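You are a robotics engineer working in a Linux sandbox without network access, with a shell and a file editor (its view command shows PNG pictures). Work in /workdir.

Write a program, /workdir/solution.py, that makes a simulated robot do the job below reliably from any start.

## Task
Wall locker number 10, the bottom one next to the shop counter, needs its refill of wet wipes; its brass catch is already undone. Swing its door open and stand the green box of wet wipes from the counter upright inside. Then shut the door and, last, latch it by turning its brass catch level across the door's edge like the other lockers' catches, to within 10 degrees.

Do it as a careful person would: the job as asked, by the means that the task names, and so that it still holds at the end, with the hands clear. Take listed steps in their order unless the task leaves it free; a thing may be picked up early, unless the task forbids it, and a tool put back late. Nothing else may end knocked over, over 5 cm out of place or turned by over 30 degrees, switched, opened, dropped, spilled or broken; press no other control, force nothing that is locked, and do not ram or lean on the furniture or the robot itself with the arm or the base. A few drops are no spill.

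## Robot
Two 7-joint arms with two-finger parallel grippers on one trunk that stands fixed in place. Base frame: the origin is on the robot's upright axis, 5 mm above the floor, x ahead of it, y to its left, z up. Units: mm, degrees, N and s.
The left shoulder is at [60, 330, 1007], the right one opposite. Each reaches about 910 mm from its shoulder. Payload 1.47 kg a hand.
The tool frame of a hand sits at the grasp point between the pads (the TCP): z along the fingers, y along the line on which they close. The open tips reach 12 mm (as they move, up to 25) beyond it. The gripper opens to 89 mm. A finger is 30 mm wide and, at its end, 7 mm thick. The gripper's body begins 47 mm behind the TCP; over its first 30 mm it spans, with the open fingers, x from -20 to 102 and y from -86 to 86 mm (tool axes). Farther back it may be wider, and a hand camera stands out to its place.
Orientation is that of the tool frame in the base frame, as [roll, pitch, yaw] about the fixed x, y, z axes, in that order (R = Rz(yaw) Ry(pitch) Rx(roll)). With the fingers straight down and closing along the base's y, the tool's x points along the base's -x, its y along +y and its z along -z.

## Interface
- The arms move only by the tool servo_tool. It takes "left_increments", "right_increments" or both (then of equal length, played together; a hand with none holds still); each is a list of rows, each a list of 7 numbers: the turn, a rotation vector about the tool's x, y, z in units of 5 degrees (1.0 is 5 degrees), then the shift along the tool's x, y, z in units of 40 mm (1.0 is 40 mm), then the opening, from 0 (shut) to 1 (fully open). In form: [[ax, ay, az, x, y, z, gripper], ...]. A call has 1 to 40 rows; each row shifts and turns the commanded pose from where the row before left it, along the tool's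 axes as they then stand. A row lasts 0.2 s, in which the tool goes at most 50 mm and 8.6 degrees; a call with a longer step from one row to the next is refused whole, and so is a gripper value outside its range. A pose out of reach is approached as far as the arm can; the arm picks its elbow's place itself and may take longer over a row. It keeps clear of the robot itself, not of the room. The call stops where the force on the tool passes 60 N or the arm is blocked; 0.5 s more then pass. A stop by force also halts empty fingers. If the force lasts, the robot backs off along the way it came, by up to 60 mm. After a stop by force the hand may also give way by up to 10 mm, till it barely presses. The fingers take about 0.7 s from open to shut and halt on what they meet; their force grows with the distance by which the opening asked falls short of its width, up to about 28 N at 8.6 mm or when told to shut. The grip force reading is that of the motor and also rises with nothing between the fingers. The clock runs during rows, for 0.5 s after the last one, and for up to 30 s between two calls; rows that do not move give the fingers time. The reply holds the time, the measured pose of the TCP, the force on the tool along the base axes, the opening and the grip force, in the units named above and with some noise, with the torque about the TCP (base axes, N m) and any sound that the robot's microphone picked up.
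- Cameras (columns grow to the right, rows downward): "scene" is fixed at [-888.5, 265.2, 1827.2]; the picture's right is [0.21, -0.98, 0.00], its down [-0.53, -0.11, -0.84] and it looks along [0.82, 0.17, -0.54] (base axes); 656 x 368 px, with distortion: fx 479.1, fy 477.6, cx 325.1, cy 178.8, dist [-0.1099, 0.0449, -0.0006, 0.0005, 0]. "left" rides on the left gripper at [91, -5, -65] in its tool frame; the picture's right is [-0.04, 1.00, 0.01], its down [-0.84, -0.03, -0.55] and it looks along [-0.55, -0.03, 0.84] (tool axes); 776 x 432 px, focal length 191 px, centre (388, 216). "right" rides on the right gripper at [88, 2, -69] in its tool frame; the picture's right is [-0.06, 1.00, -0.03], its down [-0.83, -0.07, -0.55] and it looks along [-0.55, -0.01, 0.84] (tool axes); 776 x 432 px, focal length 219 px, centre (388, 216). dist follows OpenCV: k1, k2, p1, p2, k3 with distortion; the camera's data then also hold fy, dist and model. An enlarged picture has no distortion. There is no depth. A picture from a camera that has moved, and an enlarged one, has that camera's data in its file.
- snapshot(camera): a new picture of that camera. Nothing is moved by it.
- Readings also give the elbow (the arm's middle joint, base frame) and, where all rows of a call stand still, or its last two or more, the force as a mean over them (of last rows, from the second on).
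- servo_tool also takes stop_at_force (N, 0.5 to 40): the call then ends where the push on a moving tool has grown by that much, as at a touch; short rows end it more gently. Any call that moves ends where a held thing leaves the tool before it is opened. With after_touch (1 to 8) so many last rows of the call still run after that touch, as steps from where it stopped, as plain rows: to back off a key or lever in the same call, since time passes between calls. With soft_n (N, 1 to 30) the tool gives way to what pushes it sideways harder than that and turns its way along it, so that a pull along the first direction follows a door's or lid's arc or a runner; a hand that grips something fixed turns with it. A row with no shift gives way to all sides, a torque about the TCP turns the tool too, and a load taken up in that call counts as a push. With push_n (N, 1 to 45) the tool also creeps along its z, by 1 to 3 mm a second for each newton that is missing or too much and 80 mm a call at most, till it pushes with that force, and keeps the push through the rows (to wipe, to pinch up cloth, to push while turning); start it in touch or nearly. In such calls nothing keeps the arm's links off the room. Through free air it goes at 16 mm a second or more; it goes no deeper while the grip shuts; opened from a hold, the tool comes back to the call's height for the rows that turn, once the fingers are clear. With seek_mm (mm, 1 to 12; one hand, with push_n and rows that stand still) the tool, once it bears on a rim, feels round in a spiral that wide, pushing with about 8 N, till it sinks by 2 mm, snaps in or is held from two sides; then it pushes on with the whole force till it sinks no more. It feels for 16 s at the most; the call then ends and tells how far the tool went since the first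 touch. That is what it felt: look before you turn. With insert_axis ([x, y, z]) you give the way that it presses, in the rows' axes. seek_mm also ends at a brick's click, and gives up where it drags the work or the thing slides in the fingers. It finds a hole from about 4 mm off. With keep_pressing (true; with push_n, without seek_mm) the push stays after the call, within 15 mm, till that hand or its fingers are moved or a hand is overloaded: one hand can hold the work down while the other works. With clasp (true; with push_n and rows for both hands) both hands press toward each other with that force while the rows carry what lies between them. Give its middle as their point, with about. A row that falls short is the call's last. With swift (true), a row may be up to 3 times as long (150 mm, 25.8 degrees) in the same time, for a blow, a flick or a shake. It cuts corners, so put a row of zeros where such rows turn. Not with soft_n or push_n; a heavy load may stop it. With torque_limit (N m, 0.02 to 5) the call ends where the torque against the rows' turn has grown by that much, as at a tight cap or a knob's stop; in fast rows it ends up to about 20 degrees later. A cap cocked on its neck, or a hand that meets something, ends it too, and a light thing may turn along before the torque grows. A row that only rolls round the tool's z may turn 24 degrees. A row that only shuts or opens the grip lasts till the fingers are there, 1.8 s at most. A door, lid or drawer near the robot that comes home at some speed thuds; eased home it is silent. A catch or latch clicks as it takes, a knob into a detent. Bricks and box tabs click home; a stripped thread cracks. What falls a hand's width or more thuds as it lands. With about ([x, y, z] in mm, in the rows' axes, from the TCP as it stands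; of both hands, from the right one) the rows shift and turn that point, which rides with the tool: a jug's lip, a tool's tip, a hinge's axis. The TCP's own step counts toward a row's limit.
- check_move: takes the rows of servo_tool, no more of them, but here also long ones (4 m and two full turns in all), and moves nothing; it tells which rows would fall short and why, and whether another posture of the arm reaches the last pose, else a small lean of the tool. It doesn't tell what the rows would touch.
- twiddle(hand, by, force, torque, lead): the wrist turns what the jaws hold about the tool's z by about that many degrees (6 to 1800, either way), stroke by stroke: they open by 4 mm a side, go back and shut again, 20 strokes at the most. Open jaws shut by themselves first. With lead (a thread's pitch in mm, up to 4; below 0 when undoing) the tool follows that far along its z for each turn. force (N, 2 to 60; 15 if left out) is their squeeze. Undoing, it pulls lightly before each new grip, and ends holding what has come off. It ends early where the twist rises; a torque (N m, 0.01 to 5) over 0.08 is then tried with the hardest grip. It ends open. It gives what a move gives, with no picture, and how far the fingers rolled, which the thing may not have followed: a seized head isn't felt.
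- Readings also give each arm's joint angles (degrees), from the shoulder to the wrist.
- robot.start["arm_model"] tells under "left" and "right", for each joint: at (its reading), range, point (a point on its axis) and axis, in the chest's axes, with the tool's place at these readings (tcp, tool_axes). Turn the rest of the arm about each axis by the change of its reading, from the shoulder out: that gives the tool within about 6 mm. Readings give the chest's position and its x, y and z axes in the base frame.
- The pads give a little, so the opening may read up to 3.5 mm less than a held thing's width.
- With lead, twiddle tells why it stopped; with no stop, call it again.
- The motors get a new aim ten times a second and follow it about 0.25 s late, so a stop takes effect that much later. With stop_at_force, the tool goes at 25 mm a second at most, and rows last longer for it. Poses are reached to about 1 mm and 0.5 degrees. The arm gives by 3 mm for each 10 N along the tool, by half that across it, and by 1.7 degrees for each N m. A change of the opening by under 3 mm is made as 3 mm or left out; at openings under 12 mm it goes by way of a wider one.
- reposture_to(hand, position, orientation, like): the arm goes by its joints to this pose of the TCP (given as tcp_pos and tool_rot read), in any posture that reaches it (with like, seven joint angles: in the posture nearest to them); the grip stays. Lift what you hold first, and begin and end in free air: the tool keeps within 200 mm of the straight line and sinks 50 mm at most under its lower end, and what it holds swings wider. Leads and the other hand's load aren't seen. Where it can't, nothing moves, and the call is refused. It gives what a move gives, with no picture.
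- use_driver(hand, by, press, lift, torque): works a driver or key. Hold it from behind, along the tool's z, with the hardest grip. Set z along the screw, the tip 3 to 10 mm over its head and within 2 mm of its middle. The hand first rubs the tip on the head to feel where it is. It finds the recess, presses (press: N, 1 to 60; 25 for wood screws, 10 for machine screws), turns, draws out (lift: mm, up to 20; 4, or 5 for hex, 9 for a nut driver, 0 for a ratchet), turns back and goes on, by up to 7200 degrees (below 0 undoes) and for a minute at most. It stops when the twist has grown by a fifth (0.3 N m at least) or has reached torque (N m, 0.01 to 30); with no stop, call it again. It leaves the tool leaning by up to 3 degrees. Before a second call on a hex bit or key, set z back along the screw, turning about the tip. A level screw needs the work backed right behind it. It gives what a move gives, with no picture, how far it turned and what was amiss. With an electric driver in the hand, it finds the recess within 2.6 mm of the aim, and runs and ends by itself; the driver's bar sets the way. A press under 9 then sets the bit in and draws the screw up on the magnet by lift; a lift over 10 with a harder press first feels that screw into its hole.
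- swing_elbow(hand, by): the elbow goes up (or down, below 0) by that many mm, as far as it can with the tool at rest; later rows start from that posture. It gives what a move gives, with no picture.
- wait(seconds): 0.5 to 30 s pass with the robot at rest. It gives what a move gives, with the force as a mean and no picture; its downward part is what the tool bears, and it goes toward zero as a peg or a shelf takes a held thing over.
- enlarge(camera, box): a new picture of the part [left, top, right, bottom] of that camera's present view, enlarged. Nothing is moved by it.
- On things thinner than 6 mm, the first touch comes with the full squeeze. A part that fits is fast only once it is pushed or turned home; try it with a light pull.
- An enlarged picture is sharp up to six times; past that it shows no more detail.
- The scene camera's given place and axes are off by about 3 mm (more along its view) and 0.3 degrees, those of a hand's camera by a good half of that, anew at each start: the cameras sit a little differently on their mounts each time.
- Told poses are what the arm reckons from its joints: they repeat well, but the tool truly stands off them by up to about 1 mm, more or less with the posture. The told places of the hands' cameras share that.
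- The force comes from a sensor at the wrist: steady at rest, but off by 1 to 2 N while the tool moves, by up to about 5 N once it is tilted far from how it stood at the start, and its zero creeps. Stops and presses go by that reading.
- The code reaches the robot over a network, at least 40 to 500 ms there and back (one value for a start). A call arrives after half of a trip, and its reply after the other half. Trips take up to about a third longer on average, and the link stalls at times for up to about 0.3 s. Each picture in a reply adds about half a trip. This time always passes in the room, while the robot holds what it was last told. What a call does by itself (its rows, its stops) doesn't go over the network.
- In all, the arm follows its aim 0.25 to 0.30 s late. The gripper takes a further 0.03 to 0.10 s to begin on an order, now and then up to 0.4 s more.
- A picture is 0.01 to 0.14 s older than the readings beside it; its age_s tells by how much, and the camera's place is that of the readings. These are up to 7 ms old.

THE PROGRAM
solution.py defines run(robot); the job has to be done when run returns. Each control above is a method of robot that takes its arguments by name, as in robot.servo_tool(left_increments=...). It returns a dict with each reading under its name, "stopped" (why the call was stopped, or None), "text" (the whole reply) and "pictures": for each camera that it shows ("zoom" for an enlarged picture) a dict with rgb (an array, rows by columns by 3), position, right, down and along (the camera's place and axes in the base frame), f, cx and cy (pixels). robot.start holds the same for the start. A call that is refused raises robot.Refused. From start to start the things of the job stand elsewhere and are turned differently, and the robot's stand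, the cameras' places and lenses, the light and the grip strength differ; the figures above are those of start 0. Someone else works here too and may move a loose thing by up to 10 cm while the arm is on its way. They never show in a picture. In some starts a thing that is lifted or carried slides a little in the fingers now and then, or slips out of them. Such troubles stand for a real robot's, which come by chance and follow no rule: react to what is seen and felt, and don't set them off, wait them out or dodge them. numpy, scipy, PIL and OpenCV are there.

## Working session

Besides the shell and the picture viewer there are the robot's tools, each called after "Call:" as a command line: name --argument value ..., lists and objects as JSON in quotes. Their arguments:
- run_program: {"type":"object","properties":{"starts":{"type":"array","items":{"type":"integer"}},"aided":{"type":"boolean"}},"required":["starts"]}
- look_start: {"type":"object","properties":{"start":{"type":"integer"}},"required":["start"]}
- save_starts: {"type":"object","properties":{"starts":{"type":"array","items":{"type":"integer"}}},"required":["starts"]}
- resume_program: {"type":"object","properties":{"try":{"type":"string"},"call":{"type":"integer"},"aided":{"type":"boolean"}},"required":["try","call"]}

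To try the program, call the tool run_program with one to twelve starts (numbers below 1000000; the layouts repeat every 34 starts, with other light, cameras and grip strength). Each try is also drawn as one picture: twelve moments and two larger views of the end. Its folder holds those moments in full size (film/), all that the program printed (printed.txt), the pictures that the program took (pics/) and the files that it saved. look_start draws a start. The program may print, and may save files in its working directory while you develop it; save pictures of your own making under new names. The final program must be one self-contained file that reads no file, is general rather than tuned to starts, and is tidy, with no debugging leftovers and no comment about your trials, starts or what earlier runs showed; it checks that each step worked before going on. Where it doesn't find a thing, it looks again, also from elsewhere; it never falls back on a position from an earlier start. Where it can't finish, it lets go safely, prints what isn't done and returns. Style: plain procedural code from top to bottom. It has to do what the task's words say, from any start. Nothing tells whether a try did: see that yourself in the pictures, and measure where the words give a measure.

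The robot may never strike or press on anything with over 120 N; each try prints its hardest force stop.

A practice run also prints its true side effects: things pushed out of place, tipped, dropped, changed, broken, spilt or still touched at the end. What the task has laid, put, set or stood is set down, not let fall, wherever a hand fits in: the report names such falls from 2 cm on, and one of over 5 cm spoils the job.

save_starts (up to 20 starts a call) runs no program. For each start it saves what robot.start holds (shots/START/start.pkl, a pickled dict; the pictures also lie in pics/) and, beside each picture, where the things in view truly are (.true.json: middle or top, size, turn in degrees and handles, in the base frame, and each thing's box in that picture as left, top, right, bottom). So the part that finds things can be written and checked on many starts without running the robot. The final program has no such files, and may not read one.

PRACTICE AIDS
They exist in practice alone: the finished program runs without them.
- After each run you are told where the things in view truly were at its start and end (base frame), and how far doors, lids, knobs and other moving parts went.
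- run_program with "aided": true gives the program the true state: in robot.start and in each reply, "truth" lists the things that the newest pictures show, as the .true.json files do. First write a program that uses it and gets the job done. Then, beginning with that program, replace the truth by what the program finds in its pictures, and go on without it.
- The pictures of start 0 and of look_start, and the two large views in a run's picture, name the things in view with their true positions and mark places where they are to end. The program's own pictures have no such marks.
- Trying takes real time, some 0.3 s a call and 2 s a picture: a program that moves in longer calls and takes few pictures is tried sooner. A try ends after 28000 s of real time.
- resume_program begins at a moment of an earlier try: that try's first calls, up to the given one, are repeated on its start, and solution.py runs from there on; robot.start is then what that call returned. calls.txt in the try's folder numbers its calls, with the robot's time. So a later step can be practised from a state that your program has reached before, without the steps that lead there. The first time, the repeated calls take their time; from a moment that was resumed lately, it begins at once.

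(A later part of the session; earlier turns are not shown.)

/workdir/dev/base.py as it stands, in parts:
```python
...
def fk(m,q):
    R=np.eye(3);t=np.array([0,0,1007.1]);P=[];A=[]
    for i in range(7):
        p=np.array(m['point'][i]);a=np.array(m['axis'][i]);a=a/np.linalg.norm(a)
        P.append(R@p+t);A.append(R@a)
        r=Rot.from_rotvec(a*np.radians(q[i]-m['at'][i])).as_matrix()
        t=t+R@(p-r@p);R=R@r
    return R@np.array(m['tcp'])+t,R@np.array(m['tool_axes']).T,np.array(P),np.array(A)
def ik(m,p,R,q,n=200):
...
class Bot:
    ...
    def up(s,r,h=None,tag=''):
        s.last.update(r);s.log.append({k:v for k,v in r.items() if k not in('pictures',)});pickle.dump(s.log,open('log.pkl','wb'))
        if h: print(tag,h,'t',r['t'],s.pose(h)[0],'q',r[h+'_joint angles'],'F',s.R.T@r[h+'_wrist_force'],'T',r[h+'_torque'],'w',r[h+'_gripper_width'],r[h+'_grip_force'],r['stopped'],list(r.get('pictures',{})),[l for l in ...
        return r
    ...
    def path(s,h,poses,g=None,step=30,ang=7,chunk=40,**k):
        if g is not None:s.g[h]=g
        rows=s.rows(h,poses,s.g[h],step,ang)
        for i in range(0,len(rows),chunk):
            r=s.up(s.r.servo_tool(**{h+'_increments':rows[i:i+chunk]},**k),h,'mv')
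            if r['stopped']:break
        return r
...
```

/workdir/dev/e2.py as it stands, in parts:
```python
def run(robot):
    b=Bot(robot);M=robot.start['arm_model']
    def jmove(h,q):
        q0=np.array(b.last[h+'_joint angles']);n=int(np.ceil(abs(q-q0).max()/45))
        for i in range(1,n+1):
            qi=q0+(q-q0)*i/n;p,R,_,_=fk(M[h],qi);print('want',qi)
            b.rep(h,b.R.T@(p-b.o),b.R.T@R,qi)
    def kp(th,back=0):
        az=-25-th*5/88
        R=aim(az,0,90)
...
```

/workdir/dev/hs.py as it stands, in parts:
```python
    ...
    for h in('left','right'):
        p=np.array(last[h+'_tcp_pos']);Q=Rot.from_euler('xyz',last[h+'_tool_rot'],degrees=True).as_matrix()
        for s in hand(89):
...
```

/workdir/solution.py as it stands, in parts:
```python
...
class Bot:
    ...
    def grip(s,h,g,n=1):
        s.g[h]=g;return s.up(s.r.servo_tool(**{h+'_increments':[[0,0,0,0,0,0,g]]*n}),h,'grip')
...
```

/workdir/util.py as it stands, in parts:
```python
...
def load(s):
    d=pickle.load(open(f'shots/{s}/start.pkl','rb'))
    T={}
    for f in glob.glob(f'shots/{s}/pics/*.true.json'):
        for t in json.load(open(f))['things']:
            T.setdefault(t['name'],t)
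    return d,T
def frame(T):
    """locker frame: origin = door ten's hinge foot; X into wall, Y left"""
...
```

```bash
cd /workdir; mkdir -p src; cat > src/a_head.py <<'E'
"""Put the box of wet wipes into wall locker 10, shut its door and latch it.

Lengths are in mm, angles in degrees, and poses are 4 x 4 matrices.
The locker frame has its origin at the foot of door 10's hinge, with x into
the wall, y toward the counter and z up. job.site is its pose in the base frame.
"""
import itertools
from types import SimpleNamespace

import cv2
import numpy as np
from scipy.spatial.transform import Rotation

HANDS = ("left", "right")
FULL_OPENING = 89.0

# The shape of the lockers, in the locker frame.
DOOR_WIDTH, DOOR_THICKNESS = 266.0, 12.0
DOOR_BOTTOM, DOOR_TOP = -3.0, 225.0
COLUMN_PITCH, ROW_PITCH = 290.0, 240.0
KNOB = (-20.6, -228.2, 50.0)
CATCH = (-0.7, -277.2, 130.0)
LOCKER_FLOOR = 0.0
COUNTER_TOP = -156.0

# Blocks that the arms keep out of, as (low corner, high corner).
ROOM_BLOCKS = [
    ((0, -850, 220), (300, 22, 1200)),          # lockers above number 10
    ((0, -850, -14), (300, -267, 220)),         # lockers beside it
    ((0, -1, -14), (300, 22, 220)),             # its outer wall
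    ((10, -267, -14), (300, 0, 0)),             # its floor
    ((-30, -288, 275), (0, -214, 1200)),        # knobs and catches above it
    ((-30, -580, 35), (0, -504, 1200)),         # those of the middle column
    ((-30, -870, 35), (0, -794, 1200)),         # those of the far column
    ((270, -2000, -1100), (400, 2000, 1200)),   # wall
    ((-2000, -1400, -1100), (300, -965, 1200)),  # shop shelves
    ((-2000, 120, -1100), (300, 900, -156)),    # counter
    ((-225, 292, -156), (200, 800, -50)),       # till
    ((-215, 380, -156), (200, 800, 30)),        # its keyboard
    ((-215, 560, -156), (200, 800, 220)),       # its display
    ((-560, 135, -156), (-225, 440, -105)),     # card reader
    ((-2000, 135, -156), (-560, 900, -75)),     # tins and scales
    ((-2000, 400, -156), (-215, 900, -20)),     # things at the counter's back
    ((-1000, 330, -156), (-620, 900, 300)),     # press
]
BODY_BLOCKS = [
    ((-140, -470, 680), (180, 470, 742)),       # plate, in the base frame
    ((-140, -38, 740), (-62, 38, 1500)),        # mast
    ((-160, -100, 1470), (10, 100, 1620)),      # head
]


class Trouble(Exception):
    """A step did not work."""


# ---------------------------------------------------------------- geometry

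def shift(x=0.0, y=0.0, z=0.0):
    pose = np.eye(4)
    pose[:3, 3] = x, y, z
    return pose


def turn(axis, degrees):
    i, j = {"x": (1, 2), "y": (2, 0), "z": (0, 1)}[axis]
    cos, sin = np.cos(np.radians(degrees)), np.sin(np.radians(degrees))
    pose = np.eye(4)
    pose[i, i], pose[i, j], pose[j, i], pose[j, j] = cos, -sin, sin, cos
    return pose


def moved(pose, points):
    return np.asarray(points, float) @ pose[:3, :3].T + pose[:3, 3]


def unit(vectors):
    return vectors / (np.linalg.norm(vectors, axis=-1, keepdims=True) + 1e-12)


def step_between(a, b):
    """The shift and the rotation vector from pose a to pose b, in a's axes."""
    step = np.linalg.inv(a) @ b
    return step[:3, 3], np.degrees(Rotation.from_matrix(step[:3, :3]).as_rotvec())


def blend(a, b, count):
    """Evenly spaced poses after a, up to and including b."""
    way, rotation = step_between(a, b)
    poses = []
    for share in np.arange(1, count + 1) / count:
        step = shift(*way * share)
        step[:3, :3] = Rotation.from_rotvec(np.radians(rotation) * share).as_matrix()
        poses.append(a @ step)
    return poses


def corners(low, high):
    return np.array(list(itertools.product(*zip(low, high))), float)


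# The tool with its fingers along x and its camera on top.
LEVEL_TOOL = turn("y", 90) @ turn("z", 180)


E
cat > src/b_kin.py <<'E'
# ---------------------------------------------------------------- arm model

def build_arm(start, hand):
    """Joint screws and a cover of balls (link, centre, radius) for one arm."""
    model = start["arm_model"][hand]
    chest = shift(*start["chest position"])
    chest[:3, :3] = np.array(start["chest axes"]).T
    points = moved(chest, model["point"])
    axes = unit(np.array(model["axis"]) @ chest[:3, :3].T)
    tool = shift(*model["tcp"])
    tool[:3, :3] = Rotation.from_matrix(np.array(model["tool_axes"]).T).as_matrix()
    tool = chest @ tool
    screws = np.zeros((7, 4, 4))
    screws[:, :3, :3] = np.cross(np.eye(3), axes[:, None])
    screws[:, :3, 3] = np.cross(points, axes)

    _, out2, upper, in4, fore, in6, along = axes * (1 if hand == "right" else -1)
    shoulder, elbow, wrist, flange = points[[1, 3, 5, 6]]
    root, knee = wrist - 342 * fore, flange - 97 * along
    balls = [
        (0, shoulder - (0, 0, 200), 58), (0, shoulder - (0, 0, 100), 56), (0, shoulder, 56),
        (1, shoulder + 50 * out2, 56), (1, shoulder + 90 * upper + 45 * out2, 56),
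        (1, shoulder + 165 * upper + 15 * out2, 58), (2, shoulder + 240 * upper, 54),
        (2, elbow + 12 * in4, 56), (3, elbow - 50 * in4, 56),
        (3, (elbow + root) / 2 + 65 * fore - 50 * in4, 56),
        (3, root + 135 * fore - 25 * in4, 66), (4, root + 200 * fore, 50),
        (4, root + 270 * fore - 35 * in6, 50), (4, wrist - 50 * in6, 50), (5, wrist, 54),
        (5, (wrist + knee) / 2, 54), (5, knee, 56), (5, knee + 50 * along, 48),
    ]
    link, centre, radius = (np.array(column) for column in zip(*balls))
    return SimpleNamespace(at=np.array(model["at"]), limits=np.array(model["range"]).T,
                           points=points, axes=axes, screws=screws, tool=tool,
                           link=link, centre=centre, radius=radius)


def link_motions(arm, joints):
    """For each row of joint angles, how each link has moved since the start."""
    angle = np.radians(joints - arm.at)[..., None, None]
    motions = (np.eye(4) + np.sin(angle) * arm.screws
               + (1 - np.cos(angle)) * (arm.screws @ arm.screws))
    for i in range(1, 7):
        motions[:, i] = motions[:, i - 1] @ motions[:, i]
    return motions


def tool_at(arm, joints):
    return link_motions(arm, joints[None])[0, 6] @ arm.tool


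def reach(arm, joints, targets, rounds):
    """Take each posture toward its target with the least joint motion, as the servo does."""
    joints = joints.copy()
    busy = np.arange(len(joints))
    for _ in range(rounds):
        motions = link_motions(arm, joints[busy])
        tools = motions[:, 6] @ arm.tool
        twist = targets[busy, :3, :3] @ tools[:, :3, :3].transpose(0, 2, 1)
        sines = (twist - twist.transpose(0, 2, 1))[:, [2, 0, 1], [1, 2, 0]] / 2
        angle = np.arctan2(np.linalg.norm(sines, axis=1), (np.trace(twist, 0, 1, 2) - 1) / 2)
        error = np.c_[(targets[busy, :3, 3] - tools[:, :3, 3]) / 300, unit(sines) * angle[:, None]]
        off = np.linalg.norm(error, axis=1) > 0.002
        busy, motions, tools, error = busy[off], motions[off], tools[off], error[off]
        if not len(busy):
            break
        axes = np.einsum("njab,jb->nja", motions[..., :3, :3], arm.axes)
        points = np.einsum("njab,jb->nja", motions[..., :3, :3], arm.points) + motions[..., :3, 3]
        rates = np.concatenate([np.cross(axes, tools[:, None, :3, 3] - points) / 300, axes], 2)
        gram = rates.transpose(0, 2, 1) @ rates + 0.001 * np.eye(6)
        step = np.degrees(rates @ np.linalg.solve(gram, error[..., None]))[..., 0]
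        step /= np.maximum(1, np.abs(step).max(1, keepdims=True) / 25)
        joints[busy] = np.clip(joints[busy] + step, *arm.limits)
    arrived = np.ones(len(joints), bool)
    arrived[busy] = False
    return joints, arrived


def joint_room(arm, joints):
    """Degrees left to the nearest joint limit or to a fully stretched elbow."""
    to_limit = np.minimum(joints - arm.limits[0], arm.limits[1] - joints).min(-1)
    return np.minimum(to_limit, joints[..., 3] - 27)


def tip_reach(opening):
    """How far the finger tips stand beyond the TCP."""
    return 25 - 13 * (opening / FULL_OPENING) ** 2.5


def hand_balls(opening):
    """A cover of the gripper and its camera: x, y, z and radius in the tool frame."""
    tip, half = tip_reach(opening), opening / 2
    balls = [(-46, 0, -105, 33), (93, 0, -72, 28), (64, 0, -100, 22), (0, 0, -150, 56)]
    for side in (1, -1):
        balls += [(0, side * (half + 2), tip - 10, 8), (0, side * (half + 6), tip - 34, 17),
                  (0, side * (half + 17), tip - 56, 22), (0, side * (46 + 0.4 * half), -68, 26),
                  (0, side * 24, -78, 38), (0, side * 18, -115, 46)]
    return np.array(balls, float)


def arm_balls(arm, joints, on_tool):
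    """Centres, radii and link numbers of the balls round the arm and what it carries."""
    motions = link_motions(arm, joints)
    link = np.r_[arm.link, np.full(len(on_tool), 6)]
    rest = np.r_[arm.centre, moved(arm.tool, on_tool[:, :3])]
    centres = np.empty((len(joints), len(link), 3), np.float32)
    for i in range(7):
        centres[:, link == i] = (rest[link == i] @ motions[:, i, :3, :3].transpose(0, 2, 1)
                                 + motions[:, i, None, :3, 3])
    return centres, np.r_[arm.radius, on_tool[:, 3]].astype(np.float32), link


# ---------------------------------------------------------------- keeping clear

def joints_of(job, hand):
    return np.array(job.readings[hand + "_joint angles"], float)


def tool_of(job, hand):
    pose = shift(*job.readings[hand + "_tcp_pos"])
    pose[:3, :3] = Rotation.from_euler("xyz", job.readings[hand + "_tool_rot"], True).as_matrix()
    return pose


def other(hand):
    return "left" if hand == "right" else "right"


def door_pose(job, angle):
    return job.site @ turn("z", -angle)


def obstacles(job, door=None, box=True, catch=True):
    """The blocks to keep out of, each as (pose, low corner, high corner)."""
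    leaf = door_pose(job, job.door if door is None else door)
    blocks = [(job.site, *block) for block in ROOM_BLOCKS]
    blocks += [(np.eye(4), *block) for block in BODY_BLOCKS]
    blocks.append((leaf, (0, -DOOR_WIDTH, DOOR_BOTTOM), (DOOR_THICKNESS, 0, DOOR_TOP)))
    blocks.append((leaf @ shift(*KNOB), (-6, -9, -9), (20, 9, 9)))
    if catch:
        blocks.append((job.site @ shift(*CATCH), (-28, -8, -15), (0, 8, 38)))
    if box and job.box is not None:
        blocks.append((job.box, -job.box_size / 2, job.box_size / 2))
    return blocks


def ball_gaps(centres_a, radii_a, centres_b, radii_b):
    squares = ((centres_a ** 2).sum(-1)[..., None] + (centres_b ** 2).sum(-1)[..., None, :]
               - 2 * centres_a @ np.swapaxes(centres_b, -1, -2))
    return (np.sqrt(np.maximum(squares, 0)) - radii_a[:, None] - radii_b).min((1, 2))


def clearance(job, hand, joints, blocks, on_tool, other_joints):
    """For each posture, the gap to spare to the room, the other arm and the arm itself."""
    centres, radii, link = arm_balls(job.arms[hand], joints, on_tool)
    free = link > 0
    points = centres[:, free].reshape(-1, 3).T
    nearest = np.full(points.shape[1], np.inf, np.float32)
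    for pose, low, high in blocks:
        middle = moved(pose, np.add(low, high) / 2).astype(np.float32)
        half = (np.subtract(high, low) / 2).astype(np.float32)
        local = pose[:3, :3].T.astype(np.float32) @ (points - middle[:, None])
        nearest = np.minimum(nearest, (np.maximum(np.abs(local) - half[:, None], 0) ** 2).sum(0))
    margins = radii + np.array([0, 10, 20, 20, 15, 10, 0])[link]
    gaps = [(np.sqrt(nearest).reshape(len(joints), free.sum()) - margins[free]).min(1)]
    for outer, inner in ((link >= 3, link == 0), (link >= 5, link <= 2), (link == 6, link <= 4)):
        gaps.append(ball_gaps(centres[:, outer], radii[outer], centres[:, inner], radii[inner]))
    others, other_radii, _ = arm_balls(job.arms[other(hand)], other_joints[None],
                                       hand_balls(FULL_OPENING))
    gaps.append(ball_gaps(centres[:, free], radii[free], others, other_radii) - 20)
    return np.min(gaps, 0)


def plan_parking(job, hand):
    """A folded posture that keeps an idle arm away from the work and the furniture."""
    start = job.arms[hand].at
    postures = np.array([(swing, lean, 0, bend, 0, 180 - lean - bend, start[6])
                         for swing in range(-160, 161, 10)
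                         for lean, bend in ((-20, 70), (-30, 85), (-45, 100))], float)
    on_tool = hand_balls(FULL_OPENING)
    gaps = clearance(job, hand, postures, obstacles(job, door=60), on_tool,
                     joints_of(job, other(hand)))
    centres, radii, link = arm_balls(job.arms[hand], postures, on_tool)
    work = np.r_[moved(job.site, [(-200, -200, 150), (-250, 100, 150)]),
                 [job.arms[other(hand)].points[1] + (100, 0, 250)]]
    away = np.linalg.norm(centres[:, link > 1, None] - work, axis=-1).min(1)
    score = (10 * np.minimum(gaps, 40) + np.minimum(away, 600).mean(1)
             - 0.3 * np.abs(postures - start).max(1))
    return postures[np.argmax(score)]


def plan_strokes(job, hand, options, stages, tries=10):
    """The ways in which a hand can follow one of several tool paths, the best first.

    An option is (poses, cost); a stage, one per pose, is (blocks, balls on the tool).
    """
    arm, now = job.arms[hand], joints_of(job, hand)
    paths = np.array([poses for poses, _ in options])
    knees = paths[..., :3, 3] - 247 * paths[..., :3, 2]
    within = np.flatnonzero(np.linalg.norm(knees - arm.points[1], axis=-1).max(1) < 725)
    if not len(within):
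        return []
    which = np.repeat(within, tries)
    seeds = job.random.uniform(*arm.limits * 0.75, (len(which), 7))
    seeds[:, 3] = job.random.uniform(50, 150, len(which))
    seeds[::tries] = now
    joints, good = reach(arm, seeds, paths[which, 0], 40)
    track = joints[:, None]
    for k in range(1, paths.shape[1] + 1):
        good &= joint_room(arm, joints) > 8
        which, track = which[good], track[good]
        if not len(which):
            return []
        if k < paths.shape[1]:
            joints, good = reach(arm, track[:, -1], paths[which, k], 10)
            good &= np.abs(joints - track[:, -1]).max(1) < 28
            track = np.concatenate([track, joints[:, None]], 1)
    gaps = np.zeros((len(which), 0))
    for k, (blocks, on_tool) in enumerate(stages):
        gap = clearance(job, hand, track[:, k], blocks, on_tool, job.parking[other(hand)])
        which, track, gaps = which[gap > 0], track[gap > 0], np.c_[gaps, gap][gap > 0]
        if not len(which):
            return []
    costs = (np.array([cost for _, cost in options])[which]
             + 1.0 * (25 - np.minimum(gaps, 25)).mean(1)
             + 1.0 * (10 - np.minimum(gaps.min(1), 10))
             + 1.0 * (28 - np.minimum(joint_room(arm, track).min(1), 28))
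             + 0.5 * np.abs(np.diff(track, axis=1)).max((1, 2), initial=0)
             + 0.03 * np.linalg.norm(track[:, 0] - now, axis=1))
    return [SimpleNamespace(hand=hand, option=which[i], poses=paths[which[i]], track=track[i],
                            cost=costs[i]) for i in np.argsort(costs)]


def plan_travel(job, hand, goal, blocks, on_tool, start=None):
    """Postures that lead to the goal along clear straight lines of the joints, or None."""
    arm, others = job.arms[hand], joints_of(job, other(hand))
    start = joints_of(job, hand) if start is None else start
    ends = np.array([start, goal])
    end_gaps = clearance(job, hand, ends, blocks, on_tool, others)

    def roomy(postures):
        from_ends = np.abs(postures[:, None] - ends).max(-1)
        wanted = np.minimum((end_gaps - 3 + 0.3 * from_ends).min(1), 15)
        return clearance(job, hand, postures, blocks, on_tool, others) >= wanted

    def clear_lines(froms, tos):
        froms, tos = np.broadcast_arrays(np.atleast_2d(froms), np.atleast_2d(tos))
        clear = np.ones(len(froms), bool)
        for count in (2, 4, 8, 16, 32, 64, 128):
            open_ = np.flatnonzero(clear & (np.abs(tos - froms).max(1) > count * 1.2))
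            if len(open_):
                share = np.arange(1, count, 2)[:, None, None] / count
                between = froms[open_] + share * (tos - froms)[open_]
                clear[open_] = roomy(between.reshape(-1, 7)).reshape(len(share), -1).all(0)
        return clear

    if clear_lines(start, goal)[0]:
        return [goal]
    from_start, to_goal = np.zeros((0, 7)), np.zeros((0, 7))
    for spread in (12, 25, 45, 70):
        share = job.random.uniform(-0.1, 1.1, (500, 1))
        vias = start + share * (goal - start) + job.random.normal(0, spread, (500, 7))
        vias = vias[(joint_room(arm, vias) > 8) & roomy(vias)]
        first, second = clear_lines(start, vias), clear_lines(vias, goal)
        both = vias[first & second]
        if len(both):
            return [both[np.argmin(np.linalg.norm(both[:, None] - ends, axis=-1).sum(1))], goal]
        from_start, to_goal = np.r_[from_start, vias[first]], np.r_[to_goal, vias[second]]
        lengths = (np.linalg.norm(from_start - start, axis=1)[:, None]
                   + np.linalg.norm(from_start[:, None] - to_goal, axis=-1)
                   + np.linalg.norm(to_goal - goal, axis=1))
        if lengths.size:
            i, j = np.unravel_index(np.argsort(lengths, axis=None)[:600], lengths.shape)
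            linked = np.flatnonzero(clear_lines(from_start[i], to_goal[j]))
            if len(linked):
                return [from_start[i[linked[0]]], to_goal[j[linked[0]]], goal]
    return None


E
cat > dev/off.py <<'E'
import sys,time;sys.path[:0]=['/workdir','/workdir/dev']
import util,glob
exec(''.join(open(f).read() for f in sorted(glob.glob('/workdir/src/*.py'))))
np.set_printoptions(precision=1,suppress=True,linewidth=220)
def mk(s):
    d,T=util.load(s);o,R,a=util.frame(T);B=T['wet wipes box']
    job=SimpleNamespace(readings=dict(d),arms={h:build_arm(d,h) for h in HANDS},site=shift(*o)@turn('z',a),door=0,random=np.random.default_rng(0),box=shift(*B['centre'])@turn('z',B['yaw']),box_size=np.array(B['size']),a=a,T=T)
    job.parking={h:plan_parking(job,h) for h in HANDS}
    return job
E
cat > dev/t1.py <<'E'
from off import *
def swing_options(job,a0,a1):
    angles=np.linspace(a0,a1,9);opts=[];info=[]
    for roll in range(0,360,30):
        for t0,t1 in itertools.product((-25,0,25,50),repeat=2):
            P=[door_pose(job,a)@shift(*KNOB)@LEVEL_TOOL@turn('z',roll)@turn('y',t)@shift(0,0,-16) for a,t in zip(angles,np.linspace(t0,t1,9))]
            P=[P[0]@shift(z=-45),P[0]@shift(z=-22)]+P+[P[-1]@shift(z=-20),P[-1]@shift(z=-40)]
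            opts.append((P,0.2*abs(t1-t0)+0.2*max(abs(t0),abs(t1))));info.append((roll,t0,t1))
    st=[(obstacles(job,door=a),hand_balls(50)) for a in [a0,a0,*angles,a1,a1]]
    return opts,st,info
for s in range(34):
    job=mk(s);t=time.time();out=[]
    for a1 in (85,70):
      opts,st,info=swing_options(job,0,a1)
      for h in HANDS:
        P=plan_strokes(job,h,opts,st)
        out.append(f'{h[0]} {len(P)} '+(f'{info[P[0].option]} {P[0].cost:.0f}' if P else ''))
    print(s,round(job.a),out,job.parking['left'][:2],job.parking['right'][:2],'%.1fs'%(time.time()-t))
E
cd /workdir; OMP_NUM_THREADS=1 python3 dev/t1.py
```

```text
0 41 ['l 13 (150, 50, 50) 41', 'r 0 ', 'l 25 (150, 50, 50) 37', 'r 0 '] [  0. -20.] [-10. -45.] 0.5s
1 -2 ['l 34 (330, -25, -25) 38', 'r 0 ', 'l 43 (330, -25, -25) 38', 'r 0 '] [-100.  -20.] [-30. -20.] 0.5s
2 -2 ['l 47 (270, -25, 0) 36', 'r 0 ', 'l 80 (90, 25, 25) 35', 'r 0 '] [-110.  -20.] [  0. -20.] 0.5s
3 6 ['l 39 (120, 25, 25) 41', 'r 0 ', 'l 58 (330, -25, -25) 36', 'r 0 '] [-120.  -20.] [  0. -20.] 0.5s
4 -45 ['l 24 (270, -25, 25) 38', 'r 0 ', 'l 52 (270, -25, 25) 37', 'r 14 (270, 25, 50) 62'] [-60. -20.] [-60. -20.] 0.4s
5 -47 ['l 20 (270, -25, 25) 40', 'r 0 ', 'l 54 (180, 0, 0) 35', 'r 0 '] [-50. -20.] [-60. -20.] 0.3s
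6 -92 ['l 0 ', 'r 13 (270, -25, 50) 55', 'l 0 ', 'r 26 (180, 50, 50) 40'] [  0. -20.] [-120.  -30.] 0.6s
7 3 ['l 40 (180, 50, 50) 40', 'r 0 ', 'l 53 (270, -25, -25) 35', 'r 0 '] [-120.  -20.] [  0. -20.] 0.5s
8 -88 ['l 0 ', 'r 15 (270, -25, 50) 51', 'l 0 ', 'r 49 (90, 25, -25) 37'] [  0. -20.] [ 70. -45.] 0.4s
9 -46 ['l 22 (270, -25, 25) 39', 'r 0 ', 'l 57 (270, 0, 0) 32', 'r 16 (270, -25, 50) 60'] [-50. -20.] [-60. -20.] 0.4s
10 -94 ['l 0 ', 'r 14 (180, 50, 50) 34', 'l 0 ', 'r 37 (180, 50, 50) 31'] [  0. -20.] [-110.  -20.] 0.6s
11 -46 ['l 24 (270, -25, 25) 38', 'r 0 ', 'l 49 (270, -25, 25) 37', 'r 18 (270, -25, 50) 57'] [-60. -20.] [-60. -20.] 0.4s
12 -45 ['l 22 (270, -25, 25) 39', 'r 0 ', 'l 59 (270, 0, 0) 31', 'r 0 '] [-50. -20.] [-60. -20.] 0.3s
13 0 ['l 48 (270, -25, 0) 37', 'r 0 ', 'l 75 (270, -25, -25) 32', 'r 0 '] [-110.  -20.] [  0. -20.] 0.5s
14 -42 ['l 33 (270, -25, 25) 38', 'r 0 ', 'l 57 (270, -25, 0) 32', 'r 17 (270, 0, 50) 47'] [-70. -20.] [-60. -20.] 0.5s
15 -41 ['l 22 (270, -25, 25) 39', 'r 0 ', 'l 60 (270, -25, 0) 33', 'r 0 '] [-60. -20.] [-60. -20.] 0.3s
16 -45 ['l 11 (300, -25, 25) 46', 'r 0 ', 'l 47 (0, 0, 0) 31', 'r 16 (270, 25, 50) 63'] [-50. -20.] [-60. -20.] 0.3s
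17 -5 ['l 74 (180, 25, 25) 32', 'r 0 ', 'l 103 (90, 25, 25) 28', 'r 0 '] [-110.  -20.] [-10. -45.] 0.5s
18 -41 ['l 28 (180, 25, 25) 37', 'r 0 ', 'l 57 (330, -25, -25) 36', 'r 19 (270, 0, 50) 46'] [-60. -20.] [150. -20.] 0.5s
19 4 ['l 52 (0, -25, -25) 35', 'r 0 ', 'l 58 (330, -25, -25) 36', 'r 0 '] [-110.  -20.] [  0. -20.] 0.5s
20 -84 ['l 0 ', 'r 3 (270, -25, 50) 57', 'l 0 ', 'r 46 (270, -25, 25) 40'] [  0. -20.] [-130.  -20.] 0.4s
21 -46 ['l 15 (270, -25, 25) 39', 'r 0 ', 'l 67 (270, -25, 25) 36', 'r 0 '] [-70. -20.] [150. -20.] 0.4s
22 -3 ['l 43 (300, -25, 0) 42', 'r 0 ', 'l 87 (300, -25, -25) 38', 'r 0 '] [-100.  -20.] [-10. -20.] 0.5s
23 5 ['l 36 (180, 50, 50) 39', 'r 0 ', 'l 56 (330, -25, -25) 37', 'r 0 '] [-130.  -20.] [  0. -45.] 0.5s
24 -87 ['l 0 ', 'r 9 (270, -25, 50) 50', 'l 0 ', 'r 64 (180, 50, 50) 36'] [  0. -20.] [-100.  -20.] 0.4s
25 -46 ['l 30 (0, -25, -25) 33', 'r 0 ', 'l 67 (0, -25, -25) 31', 'r 18 (270, -25, 50) 48'] [-60. -20.] [150. -20.] 0.5s
26 -41 ['l 24 (270, -25, 25) 39', 'r 0 ', 'l 61 (270, -25, 25) 37', 'r 0 '] [-60. -20.] [-60. -20.] 0.3s
27 -48 ['l 11 (270, -25, 25) 47', 'r 0 ', 'l 28 (270, -25, 25) 39', 'r 21 (270, 0, 50) 64'] [-40. -30.] [-70. -20.] 0.3s
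28 -40 ['l 39 (300, -25, 0) 42', 'r 0 ', 'l 61 (330, -25, -25) 36', 'r 21 (270, 0, 50) 48'] [-60. -20.] [150. -20.] 0.5s
29 2 ['l 44 (270, -25, 0) 40', 'r 0 ', 'l 50 (270, -25, -25) 35', 'r 0 '] [-110.  -20.] [-10. -20.] 0.5s
30 -4 ['l 29 (120, 25, 25) 41', 'r 0 ', 'l 48 (330, -25, -25) 37', 'r 0 '] [-100.  -20.] [-30. -20.] 0.5s
31 -45 ['l 29 (270, -25, 25) 41', 'r 0 ', 'l 61 (270, -25, -25) 33', 'r 12 (270, 0, 50) 45'] [-60. -20.] [150. -20.] 0.5s
32 -40 ['l 39 (300, -25, 0) 43', 'r 0 ', 'l 55 (330, -25, -25) 36', 'r 17 (270, -25, 50) 50'] [-60. -20.] [-30. -45.] 0.5s
33 -43 ['l 25 (270, -25, 25) 39', 'r 0 ', 'l 62 (270, -25, 25) 37', 'r 0 '] [-60. -20.] [-60. -20.] 0.3s
```

```bash
cd /workdir; cat > src/c_move.py <<'E'
# ---------------------------------------------------------------- moving

def note(job, reply):
    job.readings.update(reply)
    return reply


def force_on(job, hand):
    return np.array(job.readings[hand + "_wrist_force"], float)


def opening_of(job, hand):
    return float(np.clip(job.readings[hand + "_gripper_width"], 0, FULL_OPENING))


def servo(job, hand, rows, **limits):
    rows = [[*map(float, row), job.grip[hand] / FULL_OPENING] for row in rows]
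    return note(job, job.robot.servo_tool(**{hand + "_increments": rows}, **limits))


def set_grip(job, hand, opening):
    job.grip[hand] = float(opening)
    servo(job, hand, np.zeros((2, 6)))
    return opening_of(job, hand)


def glide(job, hand, poses, speed=100.0, **limits):
    """Move the tool through the poses at about that many mm/s. Returns why it stopped, if so."""
    here, rows = tool_of(job, hand), []
    for pose in poses:
        way, rotation = step_between(here, pose)
        count = max(np.linalg.norm(way) / (0.2 * speed),
                    np.linalg.norm(rotation) / min(0.08 * speed, 8))
        for there in blend(here, pose, int(count) + 1):
            way, rotation = step_between(here, there)
            rows.append([*rotation / 5, *way / 40])
            here = there
    for first in range(0, len(rows), 40):
        stopped = servo(job, hand, rows[first:first + 40], **limits)["stopped"]
        if stopped:
            return stopped
    return None


def follow_route(job, hand, route):
    """Go from posture to posture in short hops. False where the arm leaves the route."""
    for goal in route:
        start = joints_of(job, hand)
        for posture in np.linspace(start, goal, int(np.abs(goal - start).max() / 30) + 2)[1:]:
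            tool = tool_at(job.arms[hand], posture)
            angles = Rotation.from_matrix(tool[:3, :3]).as_euler("xyz", True)
            try:
                reply = note(job, job.robot.reposture_to(
                    hand=hand, position=tool[:3, 3].tolist(), orientation=angles.tolist(),
                    like=posture.tolist()))
            except job.robot.Refused:
                return False
            if reply["stopped"] or np.abs(joints_of(job, hand) - posture).max() > 15:
                return False
    return True


def travel(job, hand, goal):
    """Bring an arm to a posture round everything known to be in the way."""
    on_tool = np.r_[hand_balls(opening_of(job, hand)), job.load[hand]]
    for _ in range(4):
        route = plan_travel(job, hand, goal, obstacles(job), on_tool)
        if route is None:
            return False
        if follow_route(job, hand, route):
            return True
    return False


def park(job, hand):
    return (np.abs(joints_of(job, hand) - job.parking[hand]).max() < 15
            or travel(job, hand, job.parking[hand]))


E
cat > dev/spy.py <<'E'


# ======== development only ========
import pickle as _pk, time as _tm
np.set_printoptions(precision=1,suppress=True,linewidth=220)
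def true_site(truth):
    T={t['name']:t for t in truth}
    o=np.array(T['locker ten door']['pivot']);P=[];Q=[]
    off={'ten':(0,0),'eleven':(1,0),'twelve':(2,0),'seven':(0,1),'eight':(1,1),'nine':(2,1),'four':(0,2),'five':(1,2)}
    for n,(i,j) in off.items():
        t=T.get(f'locker {n} door')
        if t and abs(t['now'])<.2:
            for k,l in (('pivot',(0,0)),('centre',(5.5,-133.))):
                P.append(t[k][:2]);Q.append((l[0],l[1]-290*i))
            P.append(t['handles'][0][:2]);Q.append((-20.6,-228.2-290*i))
        elif t: P.append(t['pivot'][:2]);Q.append((0,-290*i))
        t=T.get(f'locker {n} catch')
        if t: P.append(t['pivot'][:2]);Q.append((-0.7,-277.2-290*i))
    P=np.array(P);Q=np.array(Q);p=P-P.mean(0);q=Q-Q.mean(0)
    S=turn('z',np.degrees(np.arctan2((q[:,0]*p[:,1]-q[:,1]*p[:,0]).sum(),(p*q).sum())))
    o[:2]=P.mean(0)-S[:2,:2]@Q.mean(0);S[:3,3]=o
    return S
JOB=[None]
class Spy:
    def __init__(s,robot):
        s.robot=robot;s.start=robot.start;s.Refused=robot.Refused;s.n=0;s.last={k:v for k,v in robot.start.items() if k!='pictures'}
        _pk.dump(dict(robot.start),open('c000.pkl','wb'))
    def __getattr__(s,name):
        def call(**k):
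            s.n+=1
            try: r=getattr(s.robot,name)(**k)
            except s.Refused as e:
                print(f'  #{s.n} {name} REFUSED {e}',{a:np.array(b) for a,b in k.items() if 'incr' not in a});raise
            s.last.update({a:b for a,b in r.items() if a!='pictures'})
            job=JOB[0];S=np.linalg.inv(job.site) if job is not None and job.site is not None else np.eye(4)
            h=k.get('hand') or ('left' if 'left_increments' in k else 'right' if 'right_increments' in k else None)
            if r.get('pictures'):
                _pk.dump(dict(s.last,pictures=r['pictures'],args=k),open(f'c{s.n:03d}.pkl','wb'));print(f'  #{s.n} {name} {k}')
            elif h and h+'_tcp_pos' in r:
                ex=[l for l in r['text'].split('\n') if not l.startswith(('left_','right_','t:','chest')) and 'joints allow' not in l]
                tr=' '.join(f"{t['name'][11:]}={t['now']}" for t in r.get('truth',[]) if ' ten ' in t['name'])
                q=np.array(r[h+'_joint angles'])
                dv=f"dev {np.abs(q-k['like']).max():.0f}" if 'like' in k else f"n{len(k.get(h+'_increments',[]))}"
                print(f"  #{s.n} {name[:5]} {h[0]} t{r['t']:.0f} {dv} p{moved(S,r[h+'_tcp_pos'])} q{q.round().astype(int)} F{S[:3,:3]@r[h+'_wrist_force']} T{(100*S[:3,:3]@r[h+'_torque']).round().astype(int)} w{r[h+'_gripper_width']}/{r[h+'_grip_force']} {tr}",*( [r['stopped']] if r['stopped'] else []),*ex)
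            return r
        return call
E
cat > dev/e2.py <<'E'
def run(robot):
    robot=Spy(robot);d=robot.start;B=[t for t in d['truth'] if 'wipes' in t['name']][0]
    job=SimpleNamespace(robot=robot,readings=dict(d),arms={h:build_arm(d,h) for h in HANDS},site=true_site(d['truth']),door=0,random=np.random.default_rng(0),box=shift(*B['centre'])@turn('z',B['yaw']),box_size=np.array(B['size']),grip={h:89. for h in HANDS},load={h:np.zeros((0,4)) for h in HANDS})
    JOB[0]=job;np.save('site.npy',job.site)
    job.parking={h:plan_parking(job,h) for h in HANDS}
    def zoom(cam,P,k):
        c=robot.snapshot(camera=cam)['pictures'][cam];dd=P-c['position'];z=dd@c['along'];u=np.array([c['cx']+c['f']*(dd@c['right'])/z,c['cy']+c['f']*(dd@c['down'])/z])
        H,W=c['rgb'].shape[:2];w,h=W/k,H/k;l=np.clip(u[0]-w/2,0,W-w);t=np.clip(u[1]-h/2,0,H-h)
        robot.enlarge(camera=cam,box=[int(x) for x in (l,t,l+w,t+h)])
    a0,a1=0,85
    angles=np.linspace(a0,a1,9);opts=[];info=[]
    for roll in (90,270):
        for t0,t1 in itertools.product((-25,0,25,50),repeat=2):
            if abs(t1-t0)<50: continue
            P=[door_pose(job,a)@shift(*KNOB)@LEVEL_TOOL@turn('z',roll)@turn('y',t)@shift(0,0,-16) for a,t in zip(angles,np.linspace(t0,t1,9))]
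            P=[P[0]@shift(z=-45),P[0]@shift(z=-22)]+P+[P[-1]@shift(z=-20),P[-1]@shift(z=-40)]
            opts.append((P,0.2*abs(t1-t0)+0.2*max(abs(t0),abs(t1))));info.append((roll,t0,t1))
    st=[(obstacles(job,door=a),hand_balls(50)) for a in [a0,a0,*angles,a1,a1]]
    S=sorted([p for h in HANDS for p in plan_strokes(job,h,opts,st)],key=lambda p:p.cost)[0]
    h=S.hand;print(h,info[S.option]);print(S.track.round())
    print(park(job,other(h)));set_grip(job,h,50)
    print(travel(job,h,S.track[0]))
    robot.snapshot(camera=h)
    glide(job,h,S.poses[:3],stop_at_force=8)
    set_grip(job,h,0)
    zoom(h,S.poses[2][:3,3],4);zoom('scene',S.poses[2][:3,3],6)
    for p in blend(S.poses[2],S.poses[3],6)[:3]: glide(job,h,[p],20)
    for k in range(3,11): glide(job,h,S.poses[k:k+1],50)
    zoom(h,S.poses[10][:3,3],4);zoom('scene',S.poses[10][:3,3],5)
    set_grip(job,h,50)
    glide(job,h,S.poses[11:]);job.door=85
    set_grip(job,h,89)
    for target,pit in [((100,-130,0),(40,50)),((100,-130,200),(-10,0)),((100,-30,100),(10,)),((-100,300,-100),(30,50))]:
        o2=[]
        for az in range(-20,91,10):
            for pt in pit:
                for roll in range(0,360,45):
                    for dist in (330,400):
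                        cam=job.site@shift(*target)@turn('z',az)@turn('y',pt)@shift(-dist)@LEVEL_TOOL@turn('z',roll)
                        o2.append(([cam@np.linalg.inv(shift(90,0,-67)@turn('y',-33))],0.5*abs(az-(60 if target[1]>0 else 35 if target[1]>-50 else 5))))
        V=sorted([p for p in plan_strokes(job,h,o2,[(obstacles(job),hand_balls(89))])],key=lambda p:p.cost)[0]
        print(travel(job,h,V.track[0]));robot.snapshot(camera=h)
    set_grip(job,h,50)
    print(travel(job,h,S.track[-1]))
    glide(job,h,S.poses[:9:-1],stop_at_force=8)
    set_grip(job,h,0)
    for k in range(9,2,-2): glide(job,h,S.poses[k+1:k-1:-1],50)
    for p in blend(S.poses[3],S.poses[2],6)[2:]: glide(job,h,[p],20)
    for x in (1,2,3): glide(job,h,[job.site@shift(x)@np.linalg.inv(job.site)@S.poses[2]],20)
    set_grip(job,h,50)
    glide(job,h,S.poses[1::-1]);job.door=0
    o3=[]
    for flip in (0,180):
        for t in (-20,0,20,40):
            P=[job.site@shift(*CATCH)@turn('x',a-90)@shift(-16)@LEVEL_TOOL@turn('z',flip)@turn('y',t)@shift(z=-19) for a in np.linspace(90,0,7)]
            o3.append(([P[0]@shift(z=-45)]+P+[P[-1]@shift(z=-40)],abs(t)))
    C=sorted([p for h in HANDS for p in plan_strokes(job,h,o3,[(obstacles(job,catch=False),hand_balls(35))]*9,tries=60)],key=lambda p:p.cost)[0]
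    h=C.hand;print(h,C.option,C.track.round())
    print(park(job,other(h)));set_grip(job,h,35)
    print(travel(job,h,C.track[0]));zoom(h,C.poses[1][:3,3],3)
    glide(job,h,C.poses[:2],stop_at_force=8)
    set_grip(job,h,0);zoom(h,C.poses[1][:3,3],4)
    for k in range(2,8): glide(job,h,C.poses[k:k+1],50)
    set_grip(job,h,35);glide(job,h,C.poses[8:]);zoom(h,C.poses[1][:3,3],3)
E
cat src/*.py dev/spy.py dev/e2.py > solution.py
```

```text
(no output)
```

Call:
run_program --starts '[4]' --aided true

```text
start 4: the program ran to its end; ended at 135 s after 93 calls; force stops 0; side effects: none; picture: runs/006_start4/film.png
truly, at the start (base frame, mm): locker ten door middle [675.0, -233.0, 1141.0], turned to 0.0 degrees (shut 0.0, open 88.0); wet wipes box middle [806.0, 125.0, 931.0], turned -60.0 degrees; locker ten catch middle [563.0, -325.0, 1169.0], turned to 90.0 degrees (shut 0.0, open 90.0); locker eight door middle [469.0, -437.0, 1381.0], turned to 0.0 degrees (shut 0.0, open 88.0); locker eleven door middle [469.0, -437.0, 1141.0], turned to 0.0 degrees (shut 0.0, open 88.0); locker seven catch middle [569.0, -318.0, 1400.0], turned to -0.0 degrees (shut 0.0, open 90.0); locker eleven catch middle [363.0, -523.0, 1160.0], turned to -0.0 degrees (shut 0.0, open 90.0); locker seven door middle [675.0, -233.0, 1381.0], turned to 0.0 degrees (shut 0.0, open 88.0); locker nine door middle [263.0, -641.0, 1381.0], turned to 0.0 degrees (shut 0.0, open 88.0); locker twelve door middle [263.0, -641.0, 1141.0], turned to 0.0 degrees (shut 0.0, open 88.0)
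truly, at the end (base frame, mm): locker ten door middle [675.0, -233.0, 1141.0], turned to 0.0 degrees (shut 0.0, open 88.0); wet wipes box middle [806.0, 125.0, 931.0], turned -60.0 degrees; locker ten catch middle [569.0, -318.0, 1161.0], turned to 0.3 degrees (shut 0.0, open 90.0); locker nine door middle [263.0, -641.0, 1381.0], turned to 0.0 degrees (shut 0.0, open 88.0); locker eleven door middle [469.0, -437.0, 1141.0], turned to 0.0 degrees (shut 0.0, open 88.0); locker eight catch middle [363.0, -523.0, 1400.0], turned to -0.0 degrees (shut 0.0, open 90.0); locker twelve door middle [263.0, -641.0, 1141.0], turned to 0.0 degrees (shut 0.0, open 88.0); locker seven catch middle [569.0, -318.0, 1400.0], turned to -0.0 degrees (shut 0.0, open 90.0); locker eleven catch middle [363.0, -523.0, 1160.0], turned to -0.0 degrees (shut 0.0, open 90.0); locker twelve catch middle [157.0, -727.0, 1160.0], turned to -0.0 degrees (shut 0.0, open 90.0); locker seven door middle [675.0, -233.0, 1381.0], turned to 0.0 degrees (shut 0.0, open 88.0); locker eight door middle [469.0, -437.0, 1381.0], turned to 0.0 degrees (shut 0.0, open 88.0); locker six door middle [263.0, -641.0, 1621.0], turned to 0.0 degrees (shut 0.0, open 88.0); strawberry cologne bottle middle [-72.0, -749.0, 1279.0], turned 141.0 degrees; talc cologne bottle middle [-24.0, -799.0, 1279.0], turned 150.0 degrees; strawberry cologne bottle middle [-121.0, -700.0, 1279.0], turned 148.0 degrees
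truly, parts that move: locker ten door turns from 0 (shut) to 88 (open) degrees: 0 at the start, 0 to 86 on the way, 0 at the end; locker ten catch turns from 0 (shut) to 90 (open) degrees: 90 at the start, 0.3 to 90 on the way, 0.3 at the end; locker eight door turns from 0 (shut) to 88 (open) degrees: 0 at the start, 0 to 0 on the way, 0 at the end; locker eleven door turns from 0 (shut) to 88 (open) degrees: 0 at the start, 0 to 0 on the way, 0 at the end; locker seven catch turns from 0 (shut) to 90 (open) degrees: -0 at the start, -0 to -0 on the way, -0 at the end; locker eleven catch turns from 0 (shut) to 90 (open) degrees: -0 at the start, -0 to -0 on the way, -0 at the end; locker seven door turns from 0 (shut) to 88 (open) degrees: 0 at the start, 0 to 0 on the way, 0 at the end; locker nine door turns from 0 (shut) to 88 (open) degrees: 0 at the start, 0 to 0 on the way, 0 at the end
 29. -36.  40.]
 [ 46.  42.  22.  79.  30. -37.  50.]
 [ 42.  34.  26.  92.  28. -42.  54.]]
True
  #73 servo l t108 n2 p[ -79.2 -198.6   41.7] q[ 19  29  28  94 129  33 -59] F[-0.1 -1.8 -1.6] T[-13 -26  22] w35.1/0.0 door=0.0 catch=90.0
  #74 repos l t110 dev 1 p[ -98.4 -192.5  -53.4] q[ 31  29  18  95 102  15 -47] F[-0.3 -1.  -1.4] T[ -5 -22  11] w35.1/0.1 door=0.0 catch=90.0
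  #75 repos l t111 dev 1 p[ -96.  -155.7  -56. ] q[ 43  30   8  96  73  -3 -33] F[-0.3 -1.1 -1.3] T[  4 -21  10] w35.1/0.0 door=0.0 catch=90.0
  #76 repos l t113 dev 1 p[ -75.8 -170.3   24.7] q[ 57  31  -4  96  48 -20 -22] F[ 0.4 -1.  -1.7] T[  5 -23  11] w35.1/0.1 door=0.0 catch=90.0
  #77 repos l t115 dev 1 p[ -80.5 -277.5  130.1] q[ 68  31 -12  97  20 -38 -10] F[-0.1 -1.5 -1.8] T[ -3 -29  17] w35.1/0.1 door=0.0 catch=90.0
True
  #78 snapshot {'camera': 'left'}
  #79 enlarge {'camera': 'left', 'box': [272, 158, 530, 302]}
  #80 servo l t118 n4 p[ -36.2 -277.2  129.6] q[ 65  40 -12  83  20 -32  -9] F[ 0.1 -1.6 -1.7] T[ -4 -28  20] w35.1/0.0 door=0.0 catch=90.0
  #81 servo l t120 n2 p[ -36.4 -277.1  129.8] q[ 66  40 -12  83  20 -32  -9] F[ 0.  -1.1 -1.5] T[-13 -30  25] w5.9/28.2 door=0.0 catch=90.0
  #82 snapshot {'camera': 'left'}
  #83 enlarge {'camera': 'left', 'box': [310, 224, 504, 332]}
  #84 servo l t122 n4 p[ -36.3 -277.5  129.8] q[ 62  39  -6  82  23 -33  -1] F[-2.4 -2.1 -1.7] T[  5 -35  17] w5.9/27.5 door=0.0 catch=75.5
  #85 servo l t124 n4 p[ -36.3 -277.7  130. ] q[ 59  40   0  82  25 -34   9] F[-5.3 -2.5 -1.5] T[  7 -32  26] w5.9/28.1 door=0.0 catch=59.5
  #86 servo l t125 n4 p[ -36.2 -278.   130. ] q[ 56  40   6  81  27 -34  18] F[-7.4 -2.4 -2. ] T[  4 -31  18] w5.9/27.2 door=0.0 catch=45.4
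  #87 servo l t127 n4 p[ -36.2 -278.1  130.2] q[ 52  40  12  80  28 -35  29] F[-5.4 -3.4 -1.8] T[  7 -32  10] w5.9/27.9 door=0.0 catch=29.9
  #88 servo l t129 n4 p[ -36.2 -278.2  130.5] q[ 49  41  18  79  30 -36  38] F[-6.4 -3.8 -2.2] T[  3 -28   5] w5.9/27.2 door=0.0 catch=14.8
  #89 servo l t130 n4 p[ -36.2 -278.4  130.6] q[ 46  42  24  78  31 -37  48] F[-8.  -4.6 -1.6] T[  2 -28  10] w5.9/28.3 door=0.0 catch=0.5
  #90 servo l t133 n2 p[ -36.2 -278.4  130.6] q[ 46  42  24  78  31 -37  48] F[ 0.5 -2.  -1.9] T[ -3 -30  26] w34.7/0.0 door=0.0 catch=0.3
  #91 servo l t134 n2 p[ -73.1 -273.3  128.5] q[ 42  35  27  92  28 -42  52] F[ 0.6 -1.6 -1.9] T[ -3 -31  21] w34.7/0.0 door=0.0 catch=0.3
  #92 snapshot {'camera': 'left'}
  #93 enlarge {'camera': 'left', 'box': [275, 169, 534, 313]}
```

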